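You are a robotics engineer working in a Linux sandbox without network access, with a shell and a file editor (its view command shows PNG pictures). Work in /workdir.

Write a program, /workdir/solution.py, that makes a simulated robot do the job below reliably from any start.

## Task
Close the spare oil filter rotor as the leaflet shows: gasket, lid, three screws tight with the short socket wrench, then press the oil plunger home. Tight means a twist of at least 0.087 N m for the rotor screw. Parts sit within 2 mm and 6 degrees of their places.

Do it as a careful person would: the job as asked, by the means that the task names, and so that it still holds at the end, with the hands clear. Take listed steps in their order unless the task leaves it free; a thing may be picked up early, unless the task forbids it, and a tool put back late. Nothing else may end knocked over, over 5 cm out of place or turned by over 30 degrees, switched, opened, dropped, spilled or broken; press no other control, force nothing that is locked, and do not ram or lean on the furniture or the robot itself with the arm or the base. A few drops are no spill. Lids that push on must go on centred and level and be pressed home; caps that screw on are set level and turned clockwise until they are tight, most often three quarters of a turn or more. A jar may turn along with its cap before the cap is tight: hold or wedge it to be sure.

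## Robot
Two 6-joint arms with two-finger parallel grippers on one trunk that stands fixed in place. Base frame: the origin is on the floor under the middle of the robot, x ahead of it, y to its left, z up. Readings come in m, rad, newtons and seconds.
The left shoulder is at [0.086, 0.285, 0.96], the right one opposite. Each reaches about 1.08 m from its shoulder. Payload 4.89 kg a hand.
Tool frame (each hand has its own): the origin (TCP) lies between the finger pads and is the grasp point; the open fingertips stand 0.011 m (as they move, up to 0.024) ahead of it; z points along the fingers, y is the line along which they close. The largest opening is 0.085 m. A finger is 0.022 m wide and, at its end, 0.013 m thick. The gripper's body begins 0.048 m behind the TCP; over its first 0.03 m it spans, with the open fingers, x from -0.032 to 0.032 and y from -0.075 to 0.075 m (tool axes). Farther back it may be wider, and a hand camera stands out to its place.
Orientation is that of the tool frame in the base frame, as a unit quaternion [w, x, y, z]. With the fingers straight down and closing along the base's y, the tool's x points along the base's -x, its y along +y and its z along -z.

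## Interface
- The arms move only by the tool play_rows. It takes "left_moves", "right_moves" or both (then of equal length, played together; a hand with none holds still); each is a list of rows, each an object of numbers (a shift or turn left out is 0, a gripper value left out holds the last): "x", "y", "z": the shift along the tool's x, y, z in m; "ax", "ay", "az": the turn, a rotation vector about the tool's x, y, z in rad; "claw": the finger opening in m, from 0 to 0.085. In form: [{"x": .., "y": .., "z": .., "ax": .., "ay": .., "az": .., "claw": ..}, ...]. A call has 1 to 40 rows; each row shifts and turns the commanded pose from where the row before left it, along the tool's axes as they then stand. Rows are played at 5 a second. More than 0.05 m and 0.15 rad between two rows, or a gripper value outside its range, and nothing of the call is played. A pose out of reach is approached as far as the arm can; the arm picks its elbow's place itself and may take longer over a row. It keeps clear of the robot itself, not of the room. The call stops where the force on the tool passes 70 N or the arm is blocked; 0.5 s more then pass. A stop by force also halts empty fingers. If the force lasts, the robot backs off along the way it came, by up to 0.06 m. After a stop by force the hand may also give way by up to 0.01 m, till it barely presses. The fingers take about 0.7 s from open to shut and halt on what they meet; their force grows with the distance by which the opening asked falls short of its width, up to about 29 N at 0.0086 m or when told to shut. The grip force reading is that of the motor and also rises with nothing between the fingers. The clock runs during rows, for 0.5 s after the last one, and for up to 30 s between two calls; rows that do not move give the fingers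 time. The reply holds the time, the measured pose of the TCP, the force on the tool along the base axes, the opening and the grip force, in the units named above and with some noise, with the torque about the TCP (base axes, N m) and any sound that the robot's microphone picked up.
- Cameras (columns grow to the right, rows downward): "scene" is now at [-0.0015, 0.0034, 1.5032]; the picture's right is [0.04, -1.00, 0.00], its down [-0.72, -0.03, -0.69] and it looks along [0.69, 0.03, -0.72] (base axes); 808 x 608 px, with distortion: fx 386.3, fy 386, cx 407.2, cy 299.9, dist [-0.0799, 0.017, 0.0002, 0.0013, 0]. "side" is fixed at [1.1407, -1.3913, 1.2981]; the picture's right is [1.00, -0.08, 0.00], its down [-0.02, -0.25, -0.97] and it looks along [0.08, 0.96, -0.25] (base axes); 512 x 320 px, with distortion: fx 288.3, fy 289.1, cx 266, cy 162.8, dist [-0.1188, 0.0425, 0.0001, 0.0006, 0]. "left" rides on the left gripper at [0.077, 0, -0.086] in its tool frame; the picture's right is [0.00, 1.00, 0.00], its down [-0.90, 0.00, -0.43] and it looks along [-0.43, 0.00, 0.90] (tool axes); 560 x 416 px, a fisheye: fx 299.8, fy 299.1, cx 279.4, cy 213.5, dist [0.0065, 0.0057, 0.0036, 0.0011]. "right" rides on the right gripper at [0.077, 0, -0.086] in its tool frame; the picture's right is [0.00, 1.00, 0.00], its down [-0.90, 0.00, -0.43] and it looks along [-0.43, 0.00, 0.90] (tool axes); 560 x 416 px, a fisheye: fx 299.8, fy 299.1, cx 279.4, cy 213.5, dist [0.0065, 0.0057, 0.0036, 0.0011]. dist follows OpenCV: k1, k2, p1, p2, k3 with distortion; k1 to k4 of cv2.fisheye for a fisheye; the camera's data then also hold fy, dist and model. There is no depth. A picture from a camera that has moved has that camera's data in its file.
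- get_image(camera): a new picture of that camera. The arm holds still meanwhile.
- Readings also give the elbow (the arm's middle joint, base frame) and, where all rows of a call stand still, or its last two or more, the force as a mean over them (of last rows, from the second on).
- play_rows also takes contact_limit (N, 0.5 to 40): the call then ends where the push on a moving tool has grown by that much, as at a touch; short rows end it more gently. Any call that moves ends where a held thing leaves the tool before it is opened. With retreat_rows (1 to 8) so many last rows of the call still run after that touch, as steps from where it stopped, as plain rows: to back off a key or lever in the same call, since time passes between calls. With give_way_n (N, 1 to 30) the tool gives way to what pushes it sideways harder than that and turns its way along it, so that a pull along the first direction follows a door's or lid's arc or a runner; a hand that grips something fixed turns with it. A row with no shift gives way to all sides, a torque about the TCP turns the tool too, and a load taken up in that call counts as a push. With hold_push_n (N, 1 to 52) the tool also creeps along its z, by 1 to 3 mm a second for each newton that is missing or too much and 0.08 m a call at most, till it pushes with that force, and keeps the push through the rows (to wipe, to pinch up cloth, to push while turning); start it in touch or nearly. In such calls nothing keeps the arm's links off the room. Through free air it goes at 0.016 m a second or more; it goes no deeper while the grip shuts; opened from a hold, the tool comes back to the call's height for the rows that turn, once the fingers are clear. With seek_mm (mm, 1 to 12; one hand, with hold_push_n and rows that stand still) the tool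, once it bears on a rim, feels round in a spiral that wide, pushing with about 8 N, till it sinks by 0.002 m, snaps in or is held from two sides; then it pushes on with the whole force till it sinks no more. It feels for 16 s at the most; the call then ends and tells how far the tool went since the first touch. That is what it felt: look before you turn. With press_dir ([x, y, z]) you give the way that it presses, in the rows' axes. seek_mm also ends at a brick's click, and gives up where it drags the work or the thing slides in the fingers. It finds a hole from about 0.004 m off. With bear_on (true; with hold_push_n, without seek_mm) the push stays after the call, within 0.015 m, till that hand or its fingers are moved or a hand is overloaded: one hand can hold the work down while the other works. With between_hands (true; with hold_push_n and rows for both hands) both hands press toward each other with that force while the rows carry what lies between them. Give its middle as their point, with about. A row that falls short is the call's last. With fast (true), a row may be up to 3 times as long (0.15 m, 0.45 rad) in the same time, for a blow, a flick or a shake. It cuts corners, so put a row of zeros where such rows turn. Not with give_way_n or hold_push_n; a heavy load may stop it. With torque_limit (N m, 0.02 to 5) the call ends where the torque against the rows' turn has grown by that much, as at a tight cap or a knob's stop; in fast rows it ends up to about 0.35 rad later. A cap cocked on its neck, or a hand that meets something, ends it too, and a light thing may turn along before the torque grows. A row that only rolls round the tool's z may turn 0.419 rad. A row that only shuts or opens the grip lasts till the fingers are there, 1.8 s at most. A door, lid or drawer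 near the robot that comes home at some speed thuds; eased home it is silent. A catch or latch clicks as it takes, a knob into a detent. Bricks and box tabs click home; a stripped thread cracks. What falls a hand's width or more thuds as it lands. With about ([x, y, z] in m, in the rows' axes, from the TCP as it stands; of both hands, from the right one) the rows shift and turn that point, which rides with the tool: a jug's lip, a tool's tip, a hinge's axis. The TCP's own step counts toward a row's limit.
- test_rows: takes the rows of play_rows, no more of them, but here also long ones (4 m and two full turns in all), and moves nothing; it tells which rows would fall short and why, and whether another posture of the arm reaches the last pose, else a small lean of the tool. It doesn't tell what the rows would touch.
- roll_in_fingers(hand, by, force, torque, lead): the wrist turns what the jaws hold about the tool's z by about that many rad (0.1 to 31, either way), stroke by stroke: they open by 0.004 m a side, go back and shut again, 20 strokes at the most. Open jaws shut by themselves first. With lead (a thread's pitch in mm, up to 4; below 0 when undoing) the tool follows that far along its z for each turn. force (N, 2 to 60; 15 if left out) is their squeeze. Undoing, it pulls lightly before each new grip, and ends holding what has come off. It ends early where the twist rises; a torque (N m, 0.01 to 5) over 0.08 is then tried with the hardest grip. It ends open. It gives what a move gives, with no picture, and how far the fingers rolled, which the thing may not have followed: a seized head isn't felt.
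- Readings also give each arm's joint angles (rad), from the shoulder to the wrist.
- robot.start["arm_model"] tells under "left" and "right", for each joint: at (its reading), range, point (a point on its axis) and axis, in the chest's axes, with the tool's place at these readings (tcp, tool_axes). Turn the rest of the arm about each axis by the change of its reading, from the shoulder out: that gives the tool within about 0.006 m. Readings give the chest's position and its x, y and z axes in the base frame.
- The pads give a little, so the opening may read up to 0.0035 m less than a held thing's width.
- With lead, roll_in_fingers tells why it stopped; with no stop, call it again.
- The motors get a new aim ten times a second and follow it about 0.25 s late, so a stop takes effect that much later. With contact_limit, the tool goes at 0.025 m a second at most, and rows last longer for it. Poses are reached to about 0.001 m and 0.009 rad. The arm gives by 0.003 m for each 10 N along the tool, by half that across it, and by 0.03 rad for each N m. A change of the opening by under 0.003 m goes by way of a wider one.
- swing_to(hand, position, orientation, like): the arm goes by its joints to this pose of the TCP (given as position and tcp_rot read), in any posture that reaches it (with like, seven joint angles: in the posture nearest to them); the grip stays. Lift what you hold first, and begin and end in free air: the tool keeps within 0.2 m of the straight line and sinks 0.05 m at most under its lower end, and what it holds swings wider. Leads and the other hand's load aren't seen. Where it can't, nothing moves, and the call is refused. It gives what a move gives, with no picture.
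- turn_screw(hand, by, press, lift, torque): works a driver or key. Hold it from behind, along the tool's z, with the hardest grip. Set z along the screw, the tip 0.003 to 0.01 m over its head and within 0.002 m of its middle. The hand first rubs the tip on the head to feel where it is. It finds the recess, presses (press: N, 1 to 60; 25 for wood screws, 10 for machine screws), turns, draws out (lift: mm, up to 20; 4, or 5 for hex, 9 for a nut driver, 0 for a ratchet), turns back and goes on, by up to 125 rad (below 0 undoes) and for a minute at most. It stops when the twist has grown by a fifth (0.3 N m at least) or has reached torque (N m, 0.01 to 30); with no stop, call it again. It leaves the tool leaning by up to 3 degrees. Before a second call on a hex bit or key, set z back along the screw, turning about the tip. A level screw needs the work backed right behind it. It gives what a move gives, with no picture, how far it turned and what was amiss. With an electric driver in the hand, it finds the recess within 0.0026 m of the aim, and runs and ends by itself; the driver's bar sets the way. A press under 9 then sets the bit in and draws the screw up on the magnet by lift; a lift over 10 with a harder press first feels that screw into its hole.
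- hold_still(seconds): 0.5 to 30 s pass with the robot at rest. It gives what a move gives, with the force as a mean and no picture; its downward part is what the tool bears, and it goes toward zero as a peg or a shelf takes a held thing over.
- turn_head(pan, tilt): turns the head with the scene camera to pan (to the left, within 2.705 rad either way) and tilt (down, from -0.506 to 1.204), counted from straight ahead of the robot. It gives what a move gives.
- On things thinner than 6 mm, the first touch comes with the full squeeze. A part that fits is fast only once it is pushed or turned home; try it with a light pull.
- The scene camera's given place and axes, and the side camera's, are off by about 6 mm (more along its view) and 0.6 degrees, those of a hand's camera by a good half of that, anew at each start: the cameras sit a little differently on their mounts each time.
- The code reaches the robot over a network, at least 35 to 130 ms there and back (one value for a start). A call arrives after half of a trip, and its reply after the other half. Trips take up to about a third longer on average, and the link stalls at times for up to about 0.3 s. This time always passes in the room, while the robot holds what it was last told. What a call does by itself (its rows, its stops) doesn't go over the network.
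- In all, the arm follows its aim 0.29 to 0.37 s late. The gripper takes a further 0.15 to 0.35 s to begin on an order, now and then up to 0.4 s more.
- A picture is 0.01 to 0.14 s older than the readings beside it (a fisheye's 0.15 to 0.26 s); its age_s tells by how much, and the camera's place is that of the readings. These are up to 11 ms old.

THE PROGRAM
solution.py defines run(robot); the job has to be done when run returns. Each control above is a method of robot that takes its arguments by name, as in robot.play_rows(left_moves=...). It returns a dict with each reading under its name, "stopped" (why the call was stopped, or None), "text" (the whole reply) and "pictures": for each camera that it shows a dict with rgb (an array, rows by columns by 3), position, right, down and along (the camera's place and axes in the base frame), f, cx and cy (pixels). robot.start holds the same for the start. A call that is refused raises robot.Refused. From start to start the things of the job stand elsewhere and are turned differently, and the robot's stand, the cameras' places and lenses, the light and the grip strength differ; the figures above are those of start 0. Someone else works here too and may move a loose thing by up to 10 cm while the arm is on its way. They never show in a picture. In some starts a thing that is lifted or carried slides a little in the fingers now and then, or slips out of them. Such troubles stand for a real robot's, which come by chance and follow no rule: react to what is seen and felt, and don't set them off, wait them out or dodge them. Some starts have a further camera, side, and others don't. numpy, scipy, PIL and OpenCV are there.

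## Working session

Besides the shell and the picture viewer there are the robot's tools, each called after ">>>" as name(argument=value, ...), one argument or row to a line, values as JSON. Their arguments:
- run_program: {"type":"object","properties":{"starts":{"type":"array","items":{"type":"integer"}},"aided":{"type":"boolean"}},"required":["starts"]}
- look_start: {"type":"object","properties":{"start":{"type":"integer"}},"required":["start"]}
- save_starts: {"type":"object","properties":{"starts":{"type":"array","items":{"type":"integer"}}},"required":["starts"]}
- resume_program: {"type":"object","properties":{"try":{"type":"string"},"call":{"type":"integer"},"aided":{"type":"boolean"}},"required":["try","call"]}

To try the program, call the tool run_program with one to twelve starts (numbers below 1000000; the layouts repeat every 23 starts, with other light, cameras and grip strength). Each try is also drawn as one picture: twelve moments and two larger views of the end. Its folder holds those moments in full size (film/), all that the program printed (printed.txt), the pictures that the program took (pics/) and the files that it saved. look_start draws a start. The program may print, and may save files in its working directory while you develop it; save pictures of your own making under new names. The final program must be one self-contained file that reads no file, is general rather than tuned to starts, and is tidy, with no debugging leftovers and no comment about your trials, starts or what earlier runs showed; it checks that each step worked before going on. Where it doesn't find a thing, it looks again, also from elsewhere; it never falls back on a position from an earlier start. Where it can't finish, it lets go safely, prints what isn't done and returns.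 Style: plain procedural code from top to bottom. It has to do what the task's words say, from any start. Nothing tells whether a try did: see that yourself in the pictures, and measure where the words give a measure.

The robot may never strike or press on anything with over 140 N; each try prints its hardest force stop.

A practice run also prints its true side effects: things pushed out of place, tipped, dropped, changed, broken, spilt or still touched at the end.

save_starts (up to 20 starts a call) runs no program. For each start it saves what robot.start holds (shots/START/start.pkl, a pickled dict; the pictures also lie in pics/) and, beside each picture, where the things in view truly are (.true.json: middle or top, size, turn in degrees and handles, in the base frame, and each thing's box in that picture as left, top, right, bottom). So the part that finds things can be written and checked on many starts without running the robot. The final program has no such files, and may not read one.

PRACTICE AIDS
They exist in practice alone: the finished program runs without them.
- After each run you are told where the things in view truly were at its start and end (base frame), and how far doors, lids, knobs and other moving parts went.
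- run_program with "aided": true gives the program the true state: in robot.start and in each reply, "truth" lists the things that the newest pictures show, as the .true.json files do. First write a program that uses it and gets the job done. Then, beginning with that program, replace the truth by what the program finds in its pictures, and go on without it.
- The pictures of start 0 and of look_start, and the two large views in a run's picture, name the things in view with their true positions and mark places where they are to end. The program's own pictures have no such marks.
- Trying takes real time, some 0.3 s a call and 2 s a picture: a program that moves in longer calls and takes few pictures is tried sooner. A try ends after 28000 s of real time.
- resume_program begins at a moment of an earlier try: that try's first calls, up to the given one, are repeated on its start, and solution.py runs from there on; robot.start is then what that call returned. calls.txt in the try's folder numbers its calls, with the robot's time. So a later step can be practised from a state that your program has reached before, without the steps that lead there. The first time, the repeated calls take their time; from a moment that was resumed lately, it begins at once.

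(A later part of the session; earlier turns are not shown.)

```bash
cd /workdir; cat src/c_match.py src/d_find.py
```

```text
# ---------------------------------------------------------------- finding a part's pose

FACE = 0.792  # height of the rotor's sealing face
BOLT_CIRCLE = 0.028
THIRDS = np.arange(3) * 2 * np.pi / 3
LIGHT, RED, BLUE = np.eye(3)
LUMA = LIGHT + 0.3 * RED + 0.1 * BLUE


def rod(radius, low, high=None, middle=(0.0, 0.0), ink=255):
    """Rim points of a cylinder along a part's z; with no ink it is a hole."""
    rim = radius * heading(np.linspace(0, 2 * np.pi, 48, endpoint=False)) + [*middle[:2], 0.0]
    return np.r_[rim + UP * low, rim + UP * (low if high is None else high)], ink


def bolt_holes(radius, z, ink=255):
    return [rod(radius, z, middle=BOLT_CIRCLE * heading(angle), ink=ink) for angle in THIRDS]


def bar(radius, length, z):
    """Rim points of a cylinder along a part's x."""
    return rod(radius, -length / 2, length / 2)[0][:, ::-1] + UP * z, 255


SCREW_HEAD = [rod(0.005, 0.0087, 0.0102), rod(0.0042, 0.0102, 0.0155)]
SCREW_SHANK = [rod(0.0024, 0.0002, 0.0087)]
SCREW_TOP = [rod(0.004, 0.0157, ink=0)]
GASKET = [rod(0.037, 0.0, 0.0015), rod(0.0207, 0.0008, ink=0)]
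PLUNGER = [rod(0.0045, 0.0, 0.01), rod(0.0073, 0.01, 0.022)]
WRENCH = [rod(0.0068, 0.0, 0.02), rod(0.004, 0.02, 0.116), bar(0.004, 0.1, 0.121), rod(0.0055, 0.115, 0.126)]

# A look is a list of layers: the tint in which a shape stands out (None: either way) and the shape.
LOOKS = {
    "hole": [(-LUMA, [rod(0.0024, 0.0)])],
    "rotor": [(-LUMA, bolt_holes(0.0024, 0.0)), (None, [rod(0.0204, 0.0)])],
    "gasket": [(None, GASKET), (None, bolt_holes(0.0035, 0.001)),
               (-RED, GASKET), (RED, bolt_holes(0.0035, 0.001))],
    "lid": [(-LUMA, bolt_holes(0.00275, 0.0082)), (None, [rod(0.0367, 0.006, 0.008)]),
            (-BLUE, [rod(0.0367, 0.005, 0.008)])],
    "screw": [(2 * RED - LIGHT, SCREW_HEAD), (-LUMA, SCREW_HEAD + SCREW_TOP),
              (None, SCREW_HEAD + SCREW_SHANK + SCREW_TOP)],
    "screw outline": [(2 * RED - LIGHT, SCREW_HEAD + SCREW_SHANK), (None, SCREW_HEAD + SCREW_SHANK)],
    "plunger": [(LUMA, [rod(0.0072, 0.0215)]), (-LUMA, [rod(0.0025, 0.022)]), (None, PLUNGER)],
    "plunger outline": [(None, PLUNGER)],
    "wrench": [(None, WRENCH[2:]), (LUMA, WRENCH[2:]), (None, [rod(0.004, 0.05, 0.116)]),
               (None, [rod(0.0051, 0.1253)])],
    "wrench hub": [(None, [rod(0.0051, 0.1253)])],
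}


def slopes(image, blur):
    """The gradient of a picture as complex numbers."""
    smooth = cv2.GaussianBlur(image, (0, 0), blur)
    gradient = np.dstack([cv2.Sobel(smooth, -1, 0, 1), cv2.Sobel(smooth, -1, 1, 0)]) / 8
    gradient[np.isnan(gradient)] = 0.0
    return gradient.view(np.complex64)[..., 0]


def either_way(edge):
    """Doubles the angles of a gradient, so that light on dark equals dark on light."""
    return edge ** 2 / (np.abs(edge) + 1e-12)


def match(views, layers, poses, span, grain, plane=np.eye(3)):
    """Fits a part's outlines to the edges in these views.

    Each pose (origin, axes) is tried at all shifts in the plane up to span, in steps of grain.
    Returns the best origin and axes and how well they fit, from 0 to about 1.
    """
    centre = np.mean([origin + axes @ layers[0][1][0][0].mean(0) for origin, axes in poses], 0)
    scores, slack = 0.0, int(span / grain) + 1
    for view in views:
        eye = (camera(view)[0] - centre) @ plane

        def shadow(points):
            rays = (points - centre) @ plane - eye
            return (eye - rays * eye[2] / rays[:, 2:])[:, :2] / grain

        drawings = [[[(shadow(origin + points @ axes.T), ink) for points, ink in shape]
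                     for _, shape in layers] for origin, axes in poses]
        corners = np.vstack([rim for drawing in drawings for shape in drawing for rim, _ in shape])
        low, high = np.floor(corners.min(0)) - 5, np.ceil(corners.max(0)) + 5
        patch = lattice(*(np.arange(a - slack, b + slack) * grain for a, b in zip(low, high)), [0.0])
        tint = np.dstack(tints(colours(view, centre + patch[:, :, 0] @ plane.T))).astype(np.float32)
        pixel = np.linalg.norm(eye) / view["f"] / grain
        size, fields = [fft.next_fast_len(length) for length in tint.shape[:2]], []
        for weights, _ in layers:
            edge = float(pixel) * slopes(tint @ np.float32(LUMA if weights is None else weights), 0.5 * pixel)
            edge /= np.abs(edge) ** 0.7 * 0.3 ** 0.3 + 0.015
            fields.append(fft.fft2(either_way(edge) if weights is None else edge, size))
        tried = []
        for drawing in drawings:
            total = 0.0
            for (weights, _), shape, field in zip(layers, drawing, fields):
                canvas = np.zeros((high - low).astype(int), np.uint8)
                for rim, ink in shape:
                    outline = cv2.convexHull(np.rint(16 * (rim - low)[:, ::-1]).astype(np.int32))
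                    cv2.fillConvexPoly(canvas, outline, ink, cv2.LINE_AA, 4)
                edge = slopes(canvas.astype(np.float32), 1.0)
                edge *= 1 / (np.abs(edge).sum() + 1e-6)
                total += field * fft.fft2(either_way(edge) if weights is None else edge, size).conj()
            tried.append(fft.ifft2(total).real[:2 * slack + 1, :2 * slack + 1])
        scores += np.array(tried) / (len(views) * len(layers))
    best, *peak = np.unravel_index(scores.argmax(), scores.shape)
    crest = np.maximum(scores[best] - 0.97 * scores.max(), 0.0) + 1e-12
    crest *= gap(lattice(*map(np.arange, crest.shape)), peak) < 4
    shift = (np.array(ndimage.center_of_mass(crest)) - slack) * grain
    return poses[best][0] + plane @ [*shift, 0.0], poses[best][1], float(scores.max())


def spun(origin, axes, half_range, step):
    """The same pose turned about the upright by several angles."""
    return [(origin, turn(UP * angle) @ axes) for angle in np.arange(-half_range, half_range + 1e-9, step)]


def polish(views, layers, origin, axes, steps, grain):
    """Improves a pose by trying these steps, each a lift and a turn, either way."""
    for _ in range(8):
        poses = [(origin, axes)] + [(origin + sign * lift * UP, turn(sign * np.array(twist)) @ axes)
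                                    for lift, twist in steps for sign in (1, -1)]
        origin, axes, score = match(views, layers, poses, 8 * grain, grain)
        if axes is poses[0][1]:
            break
    return origin, axes, score


def fit_disc(views, kind, place, span, axes=np.eye(3), half_range=np.pi / 3):
    """Pose of a level part with three bolt holes."""
    origin, axes, _ = match(views, LOOKS[kind], spun(place, axes, half_range, 0.07), span, 0.0006)
    origin, axes, _ = match(views, LOOKS[kind], spun(origin, axes, 0.06, 0.015), 0.0015, 0.0003)
    return match(views, LOOKS[kind], spun(origin, axes, 0.012, 0.004), 0.001, 0.0002)


def holes_of(origin, axes):
    return origin + BOLT_CIRCLE * heading(THIRDS) @ axes.T


def calibrate(close_views, far_views, place):
    """Finds the rotor's pose and the errors of both cameras' mounts from the bolt holes."""
    def adopt(values):
        state["mount"] = dict(zip(HANDS, values[:12].reshape(2, 6)))
        return at_height(values[12:14], FACE), turn(UP * values[14])

    def misses(values):
        holes = holes_of(*adopt(values))
        errors = [project(view, holes[index]) - seen for view, index, seen in sightings]
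        return np.concatenate(errors + [values[:12] * 20])

    rough = [match([view], LOOKS["rotor"], spun(place, np.eye(3), np.pi / 3, 0.07), 0.014, 0.0006)
             for view in close_views]
    angle = np.angle(sum(score * np.exp(3j * bearing(axes[:, 0])) for _, axes, score in rough)) / 3
    values = np.r_[np.zeros(12), place[:2], angle]
    expected = [holes_of(origin, turn(UP * angle)) for origin, _, _ in rough]
    for span in (0.002, 0.003, 0.0012):
        sightings = []
        for view, holes in zip(close_views + far_views, expected):
            for index, hole in enumerate(holes):
                found, _, score = match([view], LOOKS["hole"], [(hole, np.eye(3))], span, 0.0001)
                if score > 0.45:
                    sightings.append((view, index, project(view, found)))
        fit = least_squares(misses, values, x_scale=0.001, loss="cauchy", f_scale=0.4)
        values = fit.x
        expected = [holes_of(*adopt(values))] * len(close_views + far_views)
    note("calibrate", len(sightings), np.sqrt(np.mean(fit.fun[:-12] ** 2)), quiet=True)  #D
    if len(sightings) < 15 or np.median(np.abs(fit.fun)) > 0.5:
        raise Snag("the rotor's holes were not seen clearly")
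    return adopt(values)


# ---------------------------------------------------------------- the bench from above

CELL = 0.002
BENCH = lattice(np.arange(0.55, 1.06, CELL), np.arange(-0.62, 0.56, CELL), [0.0])[:, :, 0]

# What gives a thing away from afar: its height, its tint, and the bands in and around it.
HINTS = {
    "rotor": (0.748, lambda light, red, blue: red < -0.15, (0.04, 0.054), (0.08, 0.09)),
    "gasket": (0.75, lambda light, red, blue: red < -0.15, (0.023, 0.035), (0.04, 0.046)),
    "lid": (0.748, lambda light, red, blue: blue < -0.3 - red, (0.0, 0.034), (0.04, 0.046)),
    "screw": (0.749, lambda light, red, blue: 2 * red - light, (0.0, 0.005), (0.006, 0.01)),
    "plunger": (0.761, lambda light, red, blue: light + blue, (0.002, 0.007), (0.008, 0.012)),
    "wrench": (0.785, lambda light, red, blue: red > 0.2, (0.0, 0.02), (0.05, 0.06)),
}


def from_above(views, z):
    """The tints that each view shows at this height over each cell of the bench."""
    return tints(np.array([colours(view, BENCH + UP * z) for view in views]))


def band_mean(images, valid, band):
    """The mean of each picture over a ring round each cell, and how much of that ring was seen."""
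    reach = np.arange(-int(band[1] / CELL), int(band[1] / CELL) + 1) * CELL
    radius = np.linalg.norm(lattice(reach, reach), axis=-1)
    ring = np.float32((radius >= band[0]) & (radius <= band[1]))[None]
    total, cover = (signal.fftconvolve(np.float32(np.where(valid, part, 0.0)), ring / ring.sum(), "same", (1, 2))
                    for part in (images, 1.0))
    return total / np.maximum(cover, 0.3), cover


def candidates(kind, views, allowed, count):
    """The places in the allowed cells that look most like this kind of thing."""
    z, tint, inner, outer = HINTS[kind]
    light, red, blue = from_above(views, z)
    (inside, cover), (around, cover_around) = (
        band_mean(tint(light, red, blue), np.isfinite(light), band) for band in (inner, outer))
    seen = (cover > 0.6) & (cover_around > 0.3)
    score, votes = (seen * np.tanh(2 * (inside - around))).sum(0), seen.sum(0) + 0.5
    score = np.where(allowed, score / votes, 0.0)
    peaks = (score == ndimage.maximum_filter(score, 7)) & (score > 0.05)
    return BENCH[peaks][np.argsort(-score[peaks])[:count]]


def leaflet_heights(views):
    """Heights of the standing leaflets, from the long bright edge at their foot."""
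    light, red, _ = from_above(views, TABLE + 0.002)
    behind, before = np.roll(light, -2, 1), np.roll(light, 2, 1)
    rising = (behind - before > 0.15) & (behind > 0.12) & (np.abs(np.roll(red, -2, 1)) < 0.16)
    edge = rising.sum(0) >= np.clip(np.isfinite(light).sum(0) / 2, 1, 2)
    feet = np.zeros_like(edge)
    for slant in range(-10, 11):
        line = cv2.line(np.zeros((21, 71), np.float32), (0, 10 - slant), (70, 10 + slant), 1 / 71)
        feet |= cv2.filter2D(np.float32(edge), -1, line, borderType=cv2.BORDER_CONSTANT) > 0.6
    feet &= BENCH[..., 0] > 0.75
    depth = np.cumsum(np.maximum.accumulate(ndimage.maximum_filter(feet, (1, 21)), 0), 0) * CELL
    return TABLE + np.minimum(2.1 * ndimage.grey_closing(depth, (1, 45)), 0.28)


def fixture_heights(views):
    """Heights of the wooden, dark and blue things, carved from their outlines in all views."""
    heights, standing = np.full(BENCH.shape[:2], TABLE), True
    for z in np.arange(TABLE + 0.003, 0.87, 0.006):
        light, red, blue = from_above(views, z)
        solid = (red - blue > 0.3) | (blue > 0.15) | (light < -0.9) | (light > 0.3) & (blue < -0.1)
        seen = np.isfinite(light).sum(0)
        standing = standing & ndimage.binary_closing(solid.sum(0) > 0.75 * seen, np.ones((3, 3)))
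        heights[standing] = z + 0.003
    return ndimage.grey_opening(heights, 4)


def rectangle_round(cells):
    """The cells of the smallest rectangle round these cells, and its corners."""
    corners = cv2.boxPoints(cv2.minAreaRect(np.argwhere(cells)[:, ::-1].astype(np.float32)))
    return cv2.fillConvexPoly(np.zeros(cells.shape), np.rint(corners).astype(np.int32), 1.0), corners


def rotor_heights(views):
    """Heights of the rotor, of the green plate under it and of that plate's bolts."""
    light, red, _ = from_above(views, 0.748)
    distance = gap(BENCH, state["rotor"][0])
    green = ((red < -0.15).sum(0) > 0.5 * np.isfinite(light).sum(0)) & (distance < 0.082)
    plate, corners = rectangle_round(green | (distance < 0.05))
    for corner in corners.mean(0) + 0.8 * (corners - corners.mean(0)):
        cv2.circle(plate, np.rint(corner).astype(int), 3, 1.5, -1)
    return np.where(distance < 0.04, FACE + 0.0015, TABLE + 0.008 * plate)


def stand_heights(views, gasket):
    """Heights of the pale wooden stand that the gasket lies on."""
    light, red, blue = from_above(views, gasket["origin"][2])
    distance = gap(BENCH, gasket["origin"])
    pale = ((light > 0.15) & (red > 0.0) & (blue < -0.1)).sum(0) > 0.6 * np.isfinite(light).sum(0)
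    stand = pale & (distance < 0.058) | (distance < 0.02)
    return TABLE + (gasket["origin"][2] - TABLE) * rectangle_round(stand)[0]


def height_under(points):
    cells = np.rint((points - BENCH[0, 0])[..., :2] / CELL).astype(int)
    cells = np.clip(cells, 0, np.array(BENCH.shape[:2]) - 1)
    return state["heights"][cells[..., 0], cells[..., 1]]


def free_spot(hands):
    """The place near the rotor, in easy reach of these hands, with the most bare bench round it."""
    offset = BENCH - state["rotor"][0]
    bare = (state["heights"] == TABLE) & (np.abs(offset[..., :2] + 0.01) < [0.12, 0.22]).all(-1)
    for part in state["parts"]:
        bare &= gap(BENCH, middle(part)) > 0.012
    room = ndimage.distance_transform_edt(bare) * CELL
    for hand in hands:
        room *= gap(BENCH, state["arms"][hand]["point"][0]) < 0.77 + 0.03 * len(hands)
    return at_height(BENCH.reshape(-1, 3)[room.argmax()], TABLE)


def in_sight(eye, point):
    ray = point + np.linspace(0.006, 0.15, 40)[:, None] * unit(eye - point)
    return (ray[:, 2] > height_under(ray) - 0.004).all()


def best_views(views, point, count):
    """The nearest views that show this point."""
    useful = [view for view in views if in_sight(camera(view)[0], point)
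              and np.isfinite(colours(view, point + 0.006 * heading(THIRDS)[None])).all()]
    return sorted(useful, key=lambda view: np.linalg.norm(camera(view)[0] - point))[:count]


# ---------------------------------------------------------------- the loose parts

# The true solids, and the tilts in degrees at which each kind may come to rest.
SOLIDS = {
    "gasket": [rod(0.037, 0.0, 0.0015)],
    "lid": [rod(0.0197, 0.0, 0.005), rod(0.0367, 0.005, 0.008), rod(0.018, 0.008, 0.011),
            rod(0.0102, 0.011, 0.0235)],
    "screw": [rod(0.0025, 0.0, 0.0085), rod(0.0052, 0.0085, 0.0102), rod(0.0042, 0.0102, 0.0157)],
    "plunger": PLUNGER,
    "wrench": WRENCH,
}
TILTS = {"gasket": (0,), "lid": (0,), "screw": (0, 70, 101), "plunger": (0, 30, 90), "wrench": (0,)}
LEAST_FIT = {"gasket": 0.25, "lid": 0.25, "screw": 0.38, "plunger": 0.36, "wrench": 0.15}


def resting(kind, place, level, tilt, direction):
    """The pose of a part that rests on this level with its middle over this place."""
    axes = turn(UP * direction) @ turn([0.0, np.radians(tilt), 0.0])
    points = np.vstack([rim for rim, _ in SOLIDS[kind]]) @ axes.T
    return at_height(place - (points.min(0) + points.max(0)) / 2, level - points[:, 2].min()), axes


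def middle(part):
    points = np.vstack([rim for rim, _ in SOLIDS[part["kind"]]]) @ part["axes"].T
    return part["origin"] + (points.min(0) + points.max(0)) / 2


def surface(part):
    """Points all over a part."""
    points = []
    for rim, _ in SOLIDS[part["kind"]]:
        low, high = rim[:48:2], rim[48::2]
        shares = np.linspace(0, 1, int(np.linalg.norm(high[0] - low[0]) / 0.004) + 2)
        points += [low + share * (high - low) for share in shares]
        points += [high + share * (high.mean(0) - high) for share in (0.15, 0.3, 0.45, 0.7)]
    return part["origin"] + np.vstack(points) @ part["axes"].T


def lying(part):
    return part["axes"][2, 2] < 0.5


def levels_at(place):
    """The heights on which a small part may rest at this place."""
    ground = height_under(place + 0.005 * heading(np.arange(8) * np.pi / 4))
    return [TABLE] + [level for level in (0.748, 0.762) if ground.max() > level - 0.003]


def locate(kind, views, place, tilts):
    """The part of this kind near this place, in the pose that fits the views best."""
    if kind == "wrench":
        poses = spun(at_height(place, TABLE + 0.004), turn(UP * np.pi / 2), np.pi / 2, 0.13)
        origin, axes, _ = match(views, LOOKS[kind], poses, 0.022, 0.0012)
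        fits = [match(views, LOOKS[kind], spun(origin, axes, 0.09, 0.03), 0.004, 0.0005)]
    elif kind in ("gasket", "lid"):
        levels = (TABLE, TABLE + 0.012) if kind == "gasket" else (TABLE,)
        fits = [fit_disc(views, kind, at_height(place, level), 0.012) for level in levels]
    else:
        fits = []
        for tilt in tilts:
            ways = np.arange(16 if tilt % 180 else 1) * np.pi / 8
            poses = [resting(kind, place, level, tilt, way) for level in levels_at(place) for way in ways]
            origin, axes, score = match(views, look_of(kind, poses[0][1]), poses, 0.005, 0.0004)
            fits.append((origin, axes, score - (0.04 if tilt else 0.0)))
    origin, axes, score = max(fits, key=lambda fit: fit[2])
    return dict(kind=kind, origin=origin, axes=axes, fit=score, views=views)


def look_of(kind, axes):
    return LOOKS[kind + " outline" if axes[2, 2] < 0.5 else kind]


def believable(part):
    """Whether a part fits its pictures well, and on ground where it can be."""
    if part["kind"] not in ("screw", "plunger"):
        return part["fit"] > LEAST_FIT[part["kind"]]
    centre = middle(part)
    ring = centre + 0.011 * heading(np.arange(12) * np.pi / 6)[None]
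    light, red, blue = np.nanmedian(tints(np.vstack([colours(view, ring) for view in part["views"]])), (1, 2))
    return (part["fit"] > LEAST_FIT[part["kind"]] and light > -0.8 and red - blue < 0.35
            and not (height_under(centre) > TABLE + 0.01 and part["origin"][2] < TABLE + 0.02))


def find(kind, views, count, tilts=(0,), region=True):
    """Up to this many parts of a kind that are not known yet, the clearest first."""
    small = kind in ("screw", "plunger")
    allowed = (gap(BENCH, state["rotor"][0]) > 0.042) & region
    if small:
        allowed &= state["heights"] < TABLE + 0.01
    for part in state["parts"]:
        allowed &= gap(BENCH, middle(part)) > (0.039 if part["kind"] in ("gasket", "lid") else 0.009)
    found = []
    for place in candidates(kind, views, allowed, 30 if small else 3):
        close = best_views(views, place + UP * (0.865 if kind == "wrench" else 0.755), 4)
        if len(close) >= 2:
            part = locate(kind, close, place, tilts)
            note("candidate", kind, part["origin"], part["axes"][2, 2], part["fit"], believable(part), quiet=True)  #D
            if believable(part):
                found.append(part)
                if not small:
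                    break
    distinct = []
    for part in sorted(found, key=lambda part: -part["fit"]):
        if all(gap(middle(part), middle(other)) > 0.008 for other in distinct + state["parts"]):
            distinct.append(part)
    return distinct[:count]


def survey():
    """Pictures of the whole bench from both hands."""
    views = []
    for hand in HANDS:
        withdraw(hand)
    for x, left_y, right_y, yaw in ((0.7, 0.1, -0.36, 0.0), (0.7, 0.32, -0.13, 0.0),
                                    (0.83, 0.3, -0.1, 1.57), (0.83, 0.1, -0.3, 1.57)):
        move_both({hand: (np.array([x, y, 0.935]), attitude(SIDE[hand] * yaw))
                   for hand, y in zip(HANDS, (left_y, right_y))}, claw=0.0)
        views += [look(hand) for hand in HANDS]
    return views


def views_around(place):
    """Pictures of a place from three sides, taken from above everything."""
    hand = min(HANDS, key=lambda hand: gap(place, state["arms"][hand]["point"][0]))
    views = []
    for yaw in (1.4, 0.0, -1.4):
        axes = attitude(arm_heading(hand, place) + yaw)
        travel(hand, *drawn_in(hand, at_height(place - 0.035 * axes[:, 0], 0.935), axes), claw=0.0)
        views.append(look(hand))
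    return views


def views_of_rotor(hand, place):
    """Close pictures of the rotor from five sides."""
    views, outward = [], bearing(place - state["arms"][hand]["point"][0])
    travel(hand, *drawn_in(hand, at_height(place + [-0.04, 0.04 * SIDE[hand], 0.0], 0.935), DOWN), claw=0.0)
    for yaw, pitch, roll, ahead in ((0.0, 0.5, 0.0, (0.03, 0.0, 0.1)), (1.2, 0.0, 0.0, (0.035, 0.0, 0.05)),
                                    (0.0, 0.0, 0.35, (0.04, 0.0, 0.06)), (-1.2, 0.0, 0.0, (0.035, 0.0, 0.05)),
                                    (0.0, -0.15, 0.0, (0.05, 0.02, 0.08))):
        axes = attitude(yaw + outward / 2, pitch, roll * SIDE[hand])
        move(hand, *drawn_in(hand, place - axes @ ahead, axes))
        views.append(look(hand))
    return views


def find_wrench(views):
    """The wrench stands too high to show well in a survey, so each likely block gets a closer look."""
    for place in candidates("wrench", views, True, 3):
        found = find("wrench", views_around(place), 1, region=gap(BENCH, place) < 0.04)
        if found:
            return found
    return []


def search(kind, near=None):
    """Looks for a part that is not known, first round a likely place and then everywhere."""
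    found = []
    if near is not None:
        found = find(kind, views_around(near), 1, TILTS[kind], gap(BENCH, near) < 0.14)
    for _ in range(2):
        if not found:
            views = survey()
            found = find_wrench(views) if kind == "wrench" else find(kind, views, 1, TILTS[kind])
    if not found:
        raise Snag(f"no {kind} was found")
    note("search", kind, found[0]["origin"], found[0]["axes"][:, 2], found[0]["fit"])  #D
    state["parts"] += found
    return found[0]


def study_bench():
    """Finds the rotor, the fixtures and the loose parts."""
    views = survey()
    places = candidates("rotor", views, BENCH[..., 0] < 0.86, 1)
    if not len(places):
        raise Snag("the rotor was not found")
    place = at_height(places[0], FACE)
    close = [view for hand in HANDS for view in views_of_rotor(hand, place)]
    state["heights"] = np.full(BENCH.shape[:2], TABLE)
    state["rotor"] = calibrate(close, best_views(views, place, 4), place)
    state["parts"] = []
    for kind in ("gasket", "lid"):
        state["parts"] += find(kind, views + close, 1)
    state["parts"] += find_wrench(views)
    fixtures = fixture_heights(views + close[::5])
    fixtures[gap(BENCH, state["rotor"][0]) < 0.06] = TABLE
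    for part in state["parts"]:
        if part["kind"] == "lid":
            fixtures[gap(BENCH, part["origin"]) < 0.044] = TABLE
        if part["kind"] == "gasket":
            near = gap(BENCH, part["origin"]) < 0.058
            fixtures[near] = stand_heights(views, part)[near]
    state["heights"] = np.maximum.reduce([leaflet_heights(views), fixtures, rotor_heights(views)])
    state["parts"] += find("plunger", views + close, 1, (0, 30))
    state["parts"] += find("screw", views + close, 3)
```

```bash
cd /workdir; cat src/e_plan.py src/f_steps.py
```

```text
# ---------------------------------------------------------------- planning a grip

# A hold is the tool's place and axes in the axes of a part. A seat is a pose that a part may be given.
# Grips from above: the opening before, the part's width, the fingertips' height over the part's foot,
# how far a ledge under the fingertips reaches, and the pitches and shifts on the pad that may be used.
GRIPS = {
    "gasket": (0.085, 0.074, -0.0034, 0.0, (0.0,), (0.0,)),
    "lid": (0.036, 0.0204, 0.0128, 0.011, (0.0, 0.25, -0.25), (0.0,)),
    "screw": (0.02, 0.008, 0.0107, 0.0035, (0.0, 0.25, -0.25, 0.5, -0.5), (0.0, 0.005, -0.005)),
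    "plunger": (0.026, 0.0146, 0.014, 0.005, (0.0, 0.25, -0.25, 0.5, -0.5), (0.0, 0.004, -0.004)),
    "wrench": (0.03, 0.012, 0.092, 0.0, (0.0,), (0.0,)),
}
# Grips on the stem of a lying part: the opening before, the stem's width, the place of the pads' edge
# along the axis, and how far the ledge next to that edge reaches.
STEM_GRIPS = {
    "screw": (0.016, 0.005, 0.0073, 0.0046),
    "plunger": (0.02, 0.009, 0.0088, 0.0058),
    "wrench": (0.026, 0.008, 0.07, 0.0),
}


def grip_of(part):
    return (STEM_GRIPS if lying(part) else GRIPS)[part["kind"]]


def tool_at(origin, axes, hold):
    return origin + axes @ hold[0], axes @ hold[1]


def lever_of(hold):
    """The part's origin in tool axes."""
    return -hold[0] @ hold[1]


def hold_from_above(kind, yaw, pitch=0.0, shift=0.0):
    _, width, height, ledge, _, _ = GRIPS[kind]
    frame = attitude(yaw, pitch)
    return UP * (height + ledge * abs(np.tan(pitch))) - frame @ [shift, 0.0, fingertips(width)], frame


def stem_holds(part):
    """Ways to hold a lying part that leave its head free for the other hand."""
    _, width, edge, ledge = STEM_GRIPS[part["kind"]]
    origin, axes = part["origin"], part["axes"]
    way, rise = unit(at_height(axes[:, 2], 0.0)), axes[2, 2]
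    corner = origin + edge * axes[:, 2] - ledge * abs(rise) * way
    corner[2] = max(corner[2] - 0.004, surface(part)[:, 2].min() + 0.001)
    for side in (1, -1) if rise < 0.2 else (1,):
        frame = attitude(bearing(side * way))
        position = corner - 0.011 * way + fingertips(width) * UP
        yield 0.0, ((position - origin) @ axes, axes.T @ frame)


def holds_for(part):
    """Ways to hold a part, each with what speaks against it."""
    kind = part["kind"]
    if lying(part):
        yield from stem_holds(part)
        return
    lift = UP * max(TABLE - part["origin"][2] - GRIPS[kind][2], 0.0)
    for yaw in np.arange(0, 2 * np.pi, np.pi if kind == "wrench" else np.pi / 12):
        holes_hidden = abs(wrap(yaw, THIRDS[1])) if kind == "lid" else 0.0
        for pitch in GRIPS[kind][4]:
            for shift in GRIPS[kind][5]:
                position, frame = hold_from_above(kind, yaw, pitch, shift)
                yield 0.012 * abs(pitch) + 0.4 * abs(shift) + 0.004 * holes_hidden, (position + lift, frame)


def obstacles(place, without):
    """Points on all that stands near this place, save one part."""
    heights, distance = state["heights"], gap(BENCH, place)
    tops = BENCH + UP * heights[..., None]
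    wide = (BENCH + UP * ndimage.maximum_filter(heights, 3)[..., None])[::3, ::3]
    points = [tops[(distance < 0.06) & (heights > TABLE)],
              wide[(np.abs(distance[::3, ::3] - 0.14) < 0.08) & (wide[..., 2] > TABLE)]]
    beside = ndimage.minimum_filter(heights, 3)
    for z in np.arange(TABLE + 0.006, 0.84, 0.006):
        points.append(BENCH[(distance < 0.06) & (heights > z) & (beside < z)] + UP * z)
    points += [surface(part) for part in state["parts"] if part is not without
               and gap(part["origin"], place) < 0.22]
    return np.vstack(points + [place - UP])


def clearance(points, position, axes, widths):
    """How near the hand comes to any of the points on its way along the fingers to this pose."""
    local = np.float32((points - position) @ axes)
    local[:, 1] = np.abs(local[:, 1])
    boxes = np.float32(np.vstack([hand_boxes(widths[0]), hand_boxes(widths[1])[:1]]))
    boxes[:, 0, 2] = -1.0
    outside = np.maximum(boxes[:, None, 0] - local, local - boxes[:, None, 1])
    return float((np.linalg.norm(np.maximum(outside, 0), axis=-1) + np.minimum(outside.max(-1), 0)).min())


def wrist_turn(hand, position, axes):
    return abs(split(hand, position, axes)[0] - arm_heading(hand, position))


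def best_seat(hand, part, hold, seats):
    """A seat that this hand reaches with room to spare; the groups of seats are tried in order."""
    for group in seats:
        points, options = obstacles(group[0][0], part), []
        for seat in group:
            tool = tool_at(*seat, hold)
            room = clearance(points, *tool, GRIPS[part["kind"]][:2])
            if room > 0.0:
                options.append((min(room, 0.012) - 0.0005 * wrist_turn(hand, *tool), seat, tool))
        for _, seat, (position, axes) in sorted(options, key=lambda option: -option[0]):
            if reachable(hand, position + 0.02 * UP, axes):
                return seat
    return None


def plan_grip(part, seats, tried=()):
    """The hand and the hold that leave the most room and let the part reach a seat."""
    points, options = obstacles(middle(part), part), []
    for cost, hold in holds_for(part):
        position, axes = tool_at(part["origin"], part["axes"], hold)
        room = clearance(points, position, axes, grip_of(part)[:2])
        cost += 0.006 * sum(abs(axes[:, 1] @ closing) > 0.92 for closing in tried)
        for hand in HANDS:
            stretch = gap(position, state["arms"][hand]["point"][0])
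            awkward = 0.0004 * wrist_turn(hand, position, axes) + 0.003 * stretch
            if room > -0.002 and axes[2, 2] < -0.8 and stretch < 1.1:
                options.append((min(room, 0.012) - cost - awkward, hand, hold, room))
    for merit, hand, hold, room in sorted(options, key=lambda option: -option[0]):
        last_grip = (OTHER[hand], hold_from_above(part["kind"], 0.0)) if lying(part) else (hand, hold)
        if (reachable(hand, *tool_at(part["origin"], part["axes"], hold))
                and (not seats or best_seat(last_grip[0], part, last_grip[1], seats))):
            note("plan", part["kind"], hand, "room", round(room * 1e3, 1), "tool", *tool_at(part["origin"], part["axes"], hold)[1].T[[0, 2]].round(2), quiet=True)  #D
            return merit, hand, hold
    return -np.inf, None, None


def seats_on_rotor(place, z, count):
    return [(at_height(place, z), turn(UP * 2 * np.pi * k / count) @ state["rotor"][1]) for k in range(count)]


# ---------------------------------------------------------------- picking up

def forget(part):
    state["parts"] = [other for other in state["parts"] if other is not part]
    state["last seen"][part["kind"]] = middle(part)


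def fitted(kind):
    return [part for part in state["parts"] if part["kind"] == kind and part.get("fitted")]


def loose(kind):
    """The known parts of a kind that are not fitted yet; looks for one if there is none."""
    parts = [part for part in state["parts"] if part["kind"] == kind and not part.get("fitted")]
    return parts or [search(kind, state["last seen"].get(kind))]


def still_there(part, view):
    """Checks a part's place in a close picture and makes it more exact."""
    kind, origin, axes = part["kind"], part["origin"], part["axes"]
    layers = LOOKS["wrench hub"] if kind == "wrench" and not lying(part) else look_of(kind, axes)
    seen, _, fit = match([view], layers, [(origin, axes)], 0.005, 0.0003)
    note("still_there", kind, (seen - origin)[:2] * 1e3, round(fit, 2), quiet=True)  #D
    if fit < 0.75 * LEAST_FIT[kind] or gap(seen, origin) > 0.0025:
        return False
    spin = 0.04 if lying(part) else 0.0 if kind in STEM_GRIPS else 0.005
    steps = [(0.0, spin * UP)] if spin else []
    part["origin"], part["axes"], _ = polish([view] + part["views"][:2], layers, origin, axes, steps, 0.0003)
    return True


def pose_in(hand):
    """The pose of the part that a hand holds."""
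    (position, frame), hold = pose(hand), state["held"][hand]["hold"]
    return position + frame @ lever_of(hold), frame @ hold[1].T


def note_pose(hand, origin, axes):
    position, frame = pose(hand)
    state["held"][hand]["hold"] = (position - origin) @ axes, axes.T @ frame


def holding(hand):
    return hand in state["held"] and opening(hand) > state["held"][hand]["grip"][1] - 0.003


def grasp(hand, part, hold, grip):
    """Closes in on a part along the fingers and shuts them; returns whether they hold it."""
    wide, width = grip[:2]
    position, axes = tool_at(part["origin"], part["axes"], hold)
    move(hand, position - 0.024 * axes[:, 2], axes)
    if feel(hand, position - 0.001 * axes[:, 2] - pose(hand)[0], 0.002, 4.0):
        note("blocked", part["kind"], (pose(hand)[0] - position) * 1e3)  #D
        return False
    settle(hand, position, axes, tolerance=(0.0006, 0.0008, 0.0003))
    play(hand, [{"claw": width - 0.005 if part["kind"] == "gasket" else 0.0}])
    note("shut", part["kind"], round(opening(hand) * 1e3, 1), (pose(hand)[0] - position) @ axes * 1e3)  #D
    if not -0.003 < opening(hand) - width < 0.0018:
        play(hand, [{"claw": wide}])
        return False
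    shift = (pose(hand)[0] - position) @ axes * [1, 0, 1]
    state["held"][hand] = dict(kind=part["kind"], hold=(hold[0] + hold[1] @ shift, hold[1]), grip=grip)
    return True


def let_go(hand):
    """Opens the fingers; returns the part, which is taken to stay where it is."""
    origin, axes = pose_in(hand)
    held = state["held"].pop(hand)
    state["last seen"][held["kind"]] = origin
    play(hand, [{"claw": held["grip"][0]}])
    return dict(kind=held["kind"], origin=origin, axes=axes)


def pick_up(kind, seats):
    """Takes a part of this kind so that it can go to one of the seats; returns the hand."""
    tried = []
    for _ in range(8):
        for hand in state["held"]:
            return hand_over(hand) if state["held"][hand]["grip"] is not GRIPS[kind] else hand
        plans = [(*plan_grip(part, seats, tried), part) for part in loose(kind)]
        _, hand, hold, part = max(plans, key=lambda plan: plan[0])
        if hand is None:
            raise Snag(f"the {kind} is out of reach")
        position, axes = tool_at(part["origin"], part["axes"], hold)
        travel(hand, position - 0.03 * axes[:, 2], axes, claw=grip_of(part)[0])
        seen = still_there(part, look(hand))
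        check(part, "before")  #D
        forget(part)
        if seen and grasp(hand, part, hold, grip_of(part)):
            if kind == "wrench" and not lying(part):
                state["block"] = part["origin"], part["axes"]
            withdraw(hand)
        else:
            tried += [axes[:, 1]] * seen
            search(kind, middle(part))
    raise Snag(f"the {kind} could not be picked up")


def inspect(hand):
    """The other hand's camera measures from two sides how a part really sits in the fingers."""
    observer, held = OTHER[hand], state["held"][hand]
    spot, plane = at_height(free_spot(HANDS), 0.92), tilted(observer, SIDE[observer] * np.pi / 2)
    centre = middle(dict(held, origin=np.zeros(3), axes=np.eye(3)))
    lever = (centre - held["hold"][0]) @ held["hold"][1]
    post = spot - plane @ [0.055, 0.0, 0.05 + centre[2]], plane
    outline = [(None, SOLIDS[held["kind"]])]
    travel(hand, spot - tilted(hand, 0.0) @ lever, tilted(hand, 0.0))
    for yaw, slack, span in ((0.0, 0.6, 0.015), (-SIDE[hand] * np.pi / 2, 0.06, 0.002)):
        move_both({hand: (spot - tilted(hand, yaw) @ lever, tilted(hand, yaw)), observer: post}, claw=0.0)
        view = look(observer)
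        blank_out(view, hand)
        origin, axes = pose_in(hand)
        pivot = pose(hand)[0] + 0.02 * pose(hand)[1][:, 2]
        for share, grain in ((1.0, 0.0005), (0.15, 0.0003), (0.03, 0.0002)):
            turns = turn(np.linspace(-slack, slack, 15)[:, None] * share * plane[:, 2])
            poses = [(pivot + each @ (origin - pivot), each @ axes) for each in turns]
            origin, axes, fit = match([view], outline, poses, max(span * share, 0.001), grain, plane)
        note("inspect", held["kind"], (origin - pose_in(hand)[0]) @ pose(hand)[1] * 1e3, np.degrees(rotation_vector(axes @ pose_in(hand)[1].T) @ pose(hand)[1]), round(fit, 2))  #D
        if not holding(hand):
            raise Snag(f"the {held['kind']} has left the fingers")
        note_pose(hand, origin, axes)
        check(dict(kind=held["kind"], origin=origin, axes=axes), "inspected")  #D
    back_off(observer, 0.08)


def hand_over(giver):
    """Stands up a part that was picked up lying: the other hand takes it by its head."""
    taker, kind = OTHER[giver], state["held"][giver]["kind"]
    inspect(giver)
    frame = max((tilted(giver, yaw) for yaw in (np.pi / 2, -np.pi / 2)),
                key=lambda frame: frame[2] @ state["held"][giver]["hold"][1][2])
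    move(giver, pose(giver)[0], frame)
    origin, axes = pose_in(giver)
    hold = max((hold_from_above(kind, yaw) for yaw in (0.0, np.pi)),
               key=lambda hold: axes @ hold[1][:, 0] @ (frame[:, 2] - [0.5, 0.0, 0.0]))
    move(taker, *tool_at(origin + 0.07 * axes[:, 2], axes, hold), claw=GRIPS[kind][0])
    if not grasp(taker, dict(kind=kind, origin=origin, axes=axes), hold, GRIPS[kind]):
        back_off(taker, 0.07)
        raise Snag(f"the {kind} was not passed on")
    let_go(giver)
    back_off(giver, 0.08)
    note("handed over", opening(taker))  #D
    return taker


# ---------------------------------------------------------------- setting down

OFFSETS = lattice(*[np.arange(-0.003, 0.0031, 0.00025)] * 2, [0.0])[:, :, 0]


def carry(hand, seats, height):
    """Brings the held part to this height over the best of the seats; returns that seat."""
    held = state["held"][hand]
    seat = best_seat(hand, held, held["hold"], seats)
    if seat is None:
        raise Snag(f"the {held['kind']} cannot be brought to its place")
    travel(hand, *tool_at(seat[0] + height * UP, seat[1], held["hold"]))
    if not holding(hand):
        raise Snag(f"the {held['kind']} has left the fingers")
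    if held["kind"] in ("gasket", "lid"):
        measure_disc_in(hand)
    return seat


def measure_disc_in(hand):
    """Measures how the gasket or the lid is shifted and turned in the fingers."""
    kind, (origin, axes) = state["held"][hand]["kind"], pose_in(hand)
    found, turned, fit = fit_disc([look(hand)], kind, origin, 0.008, axes, 0.3)
    note("in hand", kind, (found - origin) @ pose(hand)[1] * 1e3, np.degrees(rotation_vector(turned @ axes.T)[2]), round(fit, 3))  #D
    check(dict(kind=kind, origin=found, axes=turned), "in hand")  #D
    if fit > LEAST_FIT[kind]:
        note_pose(hand, found, turned)


def aim(hand, origin, axes):
    """Brings the held part exactly to this pose."""
    hold = state["held"][hand]["hold"]
    settle(hand, *tool_at(origin, axes, hold), lever_of(hold), (0.0005, 0.0005, 0.001))


def lower(hand, height, force=2.5):
    """Lowers the held part till it touches or its foot is at this height; returns the foot's height."""
    feel(hand, UP * (height - pose_in(hand)[0][2]), 0.001, force)
    return pose_in(hand)[0][2]


def feel_in(hand, seat, depth):
    """Seeks a hole of this depth by light touches; returns whether the held part went in."""
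    mouth, start = seat[0][2] + depth, pose_in(hand)[0]
    height, odds = start[2], np.exp(-(gap(OFFSETS, 0.0) / 0.0013) ** 2)
    for _ in range(6):
        offset = OFFSETS.reshape(-1, 3)[ndimage.gaussian_filter(odds, 2).argmax()]
        aim(hand, at_height(seat[0] + offset, height), seat[1])
        reached = lower(hand, max(seat[0][2] - 0.002, mouth - 0.01))
        note("touch", state["held"][hand]["kind"], offset[:2] * 1e3, (pose_in(hand)[0] - seat[0]) * 1e3)  #D
        if reached < mouth - 0.002:
            return True
        if reached > mouth + 0.0012:
            break
        odds *= 1 - 0.9 * (gap(seat[0] + OFFSETS, pose_in(hand)[0]) < 0.0007)
        height = reached + 0.003
    position, axes = pose(hand)
    move(hand, at_height(position, position[2] + 0.02), axes)
    return False


def insert(hand, seats, depth):
    """Puts the held part into one of the seats, a hole of this depth; returns that seat."""
    for _ in range(3):
        seat = carry(hand, seats, depth + 0.018)
        if feel_in(hand, seat, depth):
            return seat
        inspect(hand)
    raise Snag(f"the {state['held'][hand]['kind']} did not go into its hole")


def release(hand, seat):
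    """Lets go of a part in its seat; returns the part with a picture of it."""
    part = dict(let_go(hand), origin=seat[0], axes=seat[1])
    back_off(hand)
    return dict(part, views=[look(hand)])


def record(part):
    state["parts"].append(dict(part, fitted=True))
    check(part, "set")  #D


# ---------------------------------------------------------------- gasket and lid

def line_up(hand, part, top):
    """Checks a laid gasket or lid, and slides it under the fingertips till its holes are in line."""
    kind, origin, axes = part["kind"], part["origin"], part["axes"]
    views = part["views"]
    for _ in range(4):
        found, turned, fit = fit_disc(views, kind, origin, 0.012, axes)
        shift, angle = origin - found, rotation_vector(axes @ turned.T)[2]
        note("laid", kind, -shift[:2] * 1e3, round(-np.degrees(angle), 2), round(fit, 2))  #D
        check(dict(kind=kind, origin=found, axes=turned), "laid")  #D
        if fit < LEAST_FIT[kind]:
            break
        if gap(found, origin) < 0.0018 and abs(angle) < 0.028:
            return record(part)
        frame = attitude(split(hand, *pose(hand))[0])
        move(hand, at_height(found, top + fingertips(0.044) + 0.012), frame, claw=0.044)
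        feel(hand, -0.016 * UP, 0.001, 2.5)
        here = pose(hand)[0]
        path = [(here + share * shift, turn(share * angle * UP) @ frame) for share in np.linspace(0, 1, 9)]
        play(hand, [{}] * 3 + rows_through(path) + [{}], hold_push_n=5)
        back_off(hand)
        views = [look(hand)]
    raise Snag(f"the {kind} does not lie in its place")


def fit_gasket():
    seats = [seats_on_rotor(state["rotor"][0], FACE + 0.0065, 3)]
    hand = pick_up("gasket", seats)
    origin, axes = carry(hand, seats, 0.018)
    aim(hand, origin + 0.01 * UP, axes)
    aim(hand, at_height(origin, lower(hand, origin[2])), axes)
    line_up(hand, release(hand, (state["rotor"][0], axes)), FACE + 0.0015)


def fit_lid():
    seats = [seats_on_rotor(state["rotor"][0], FACE - 0.004, 3)]
    hand = pick_up("lid", seats)
    line_up(hand, release(hand, insert(hand, seats, 0.004)), FACE + 0.0045)


# ---------------------------------------------------------------- screws and plunger

def empty_holes():
    """The bolt holes without a screw, the farthest first."""
    holes = sorted(holes_of(*state["rotor"]), key=lambda hole: -hole[0])
    return [hole for hole in holes if all(gap(hole, screw["origin"]) > 0.01 for screw in fitted("screw"))]


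def note_screw_in(hole, views):
    """Records the screw in this hole, if the views show one."""
    origin, axes, fit = match(views, LOOKS["screw"], [(hole, np.eye(3))], 0.003, 0.0003)
    bare = match(views, LOOKS["hole"], [(hole + 0.0045 * UP, np.eye(3))], 0.002, 0.0003)[2]
    note("in hole?", (origin - hole)[:2] * 1e3, round(fit, 2), round(bare, 2))  #D
    if fit > 0.75 * LEAST_FIT["screw"] and fit > bare and gap(origin, hole) < 0.002:
        record(dict(kind="screw", origin=hole, axes=axes))


def fit_screws():
    if "screw" in state["last seen"] and not state["held"]:
        views = views_around(state["rotor"][0])
        for hole in empty_holes():
            note_screw_in(hole, views)
    while empty_holes():
        seats = [seats_on_rotor(hole, FACE, 24) for hole in empty_holes()]
        hand = pick_up("screw", seats)
        screw = release(hand, insert(hand, seats, 0.0047))
        note_screw_in(screw["origin"], screw["views"])
        if len(empty_holes()) == len(seats):
            raise Snag("a screw does not stand in its hole")
        note("screw done")  #D


def fit_plunger():
    seats = [seats_on_rotor(state["rotor"][0], FACE + 0.01, 24)]
    hand = pick_up("plunger", seats)
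    seat = insert(hand, seats, 0.01)
    lower(hand, seat[0][2] - 0.002, 8.0)
    note("plunger down", (pose_in(hand)[0] - seat[0]) * 1e3)  #D
    plunger = release(hand, seat)
    top = seat[0] + 0.022 * UP
    move(hand, top + (fingertips(0.0) + 0.015) * UP, attitude(split(hand, *pose(hand))[0]), claw=0.0)
    touched = feel(hand, -0.019 * UP, 0.002, 4.0)
    if touched:
        play(hand, [{}] * 8, hold_push_n=20)
    proud = pose(hand)[0][2] - fingertips(0.0) - top[2]
    note("plunger pressed", touched, proud * 1e3)  #D
    back_off(hand)
    snapshot(hand, "plunger set")  #D
    if not touched or abs(proud) > 0.002:
        raise Snag("the plunger is not home")
    record(plunger)
```

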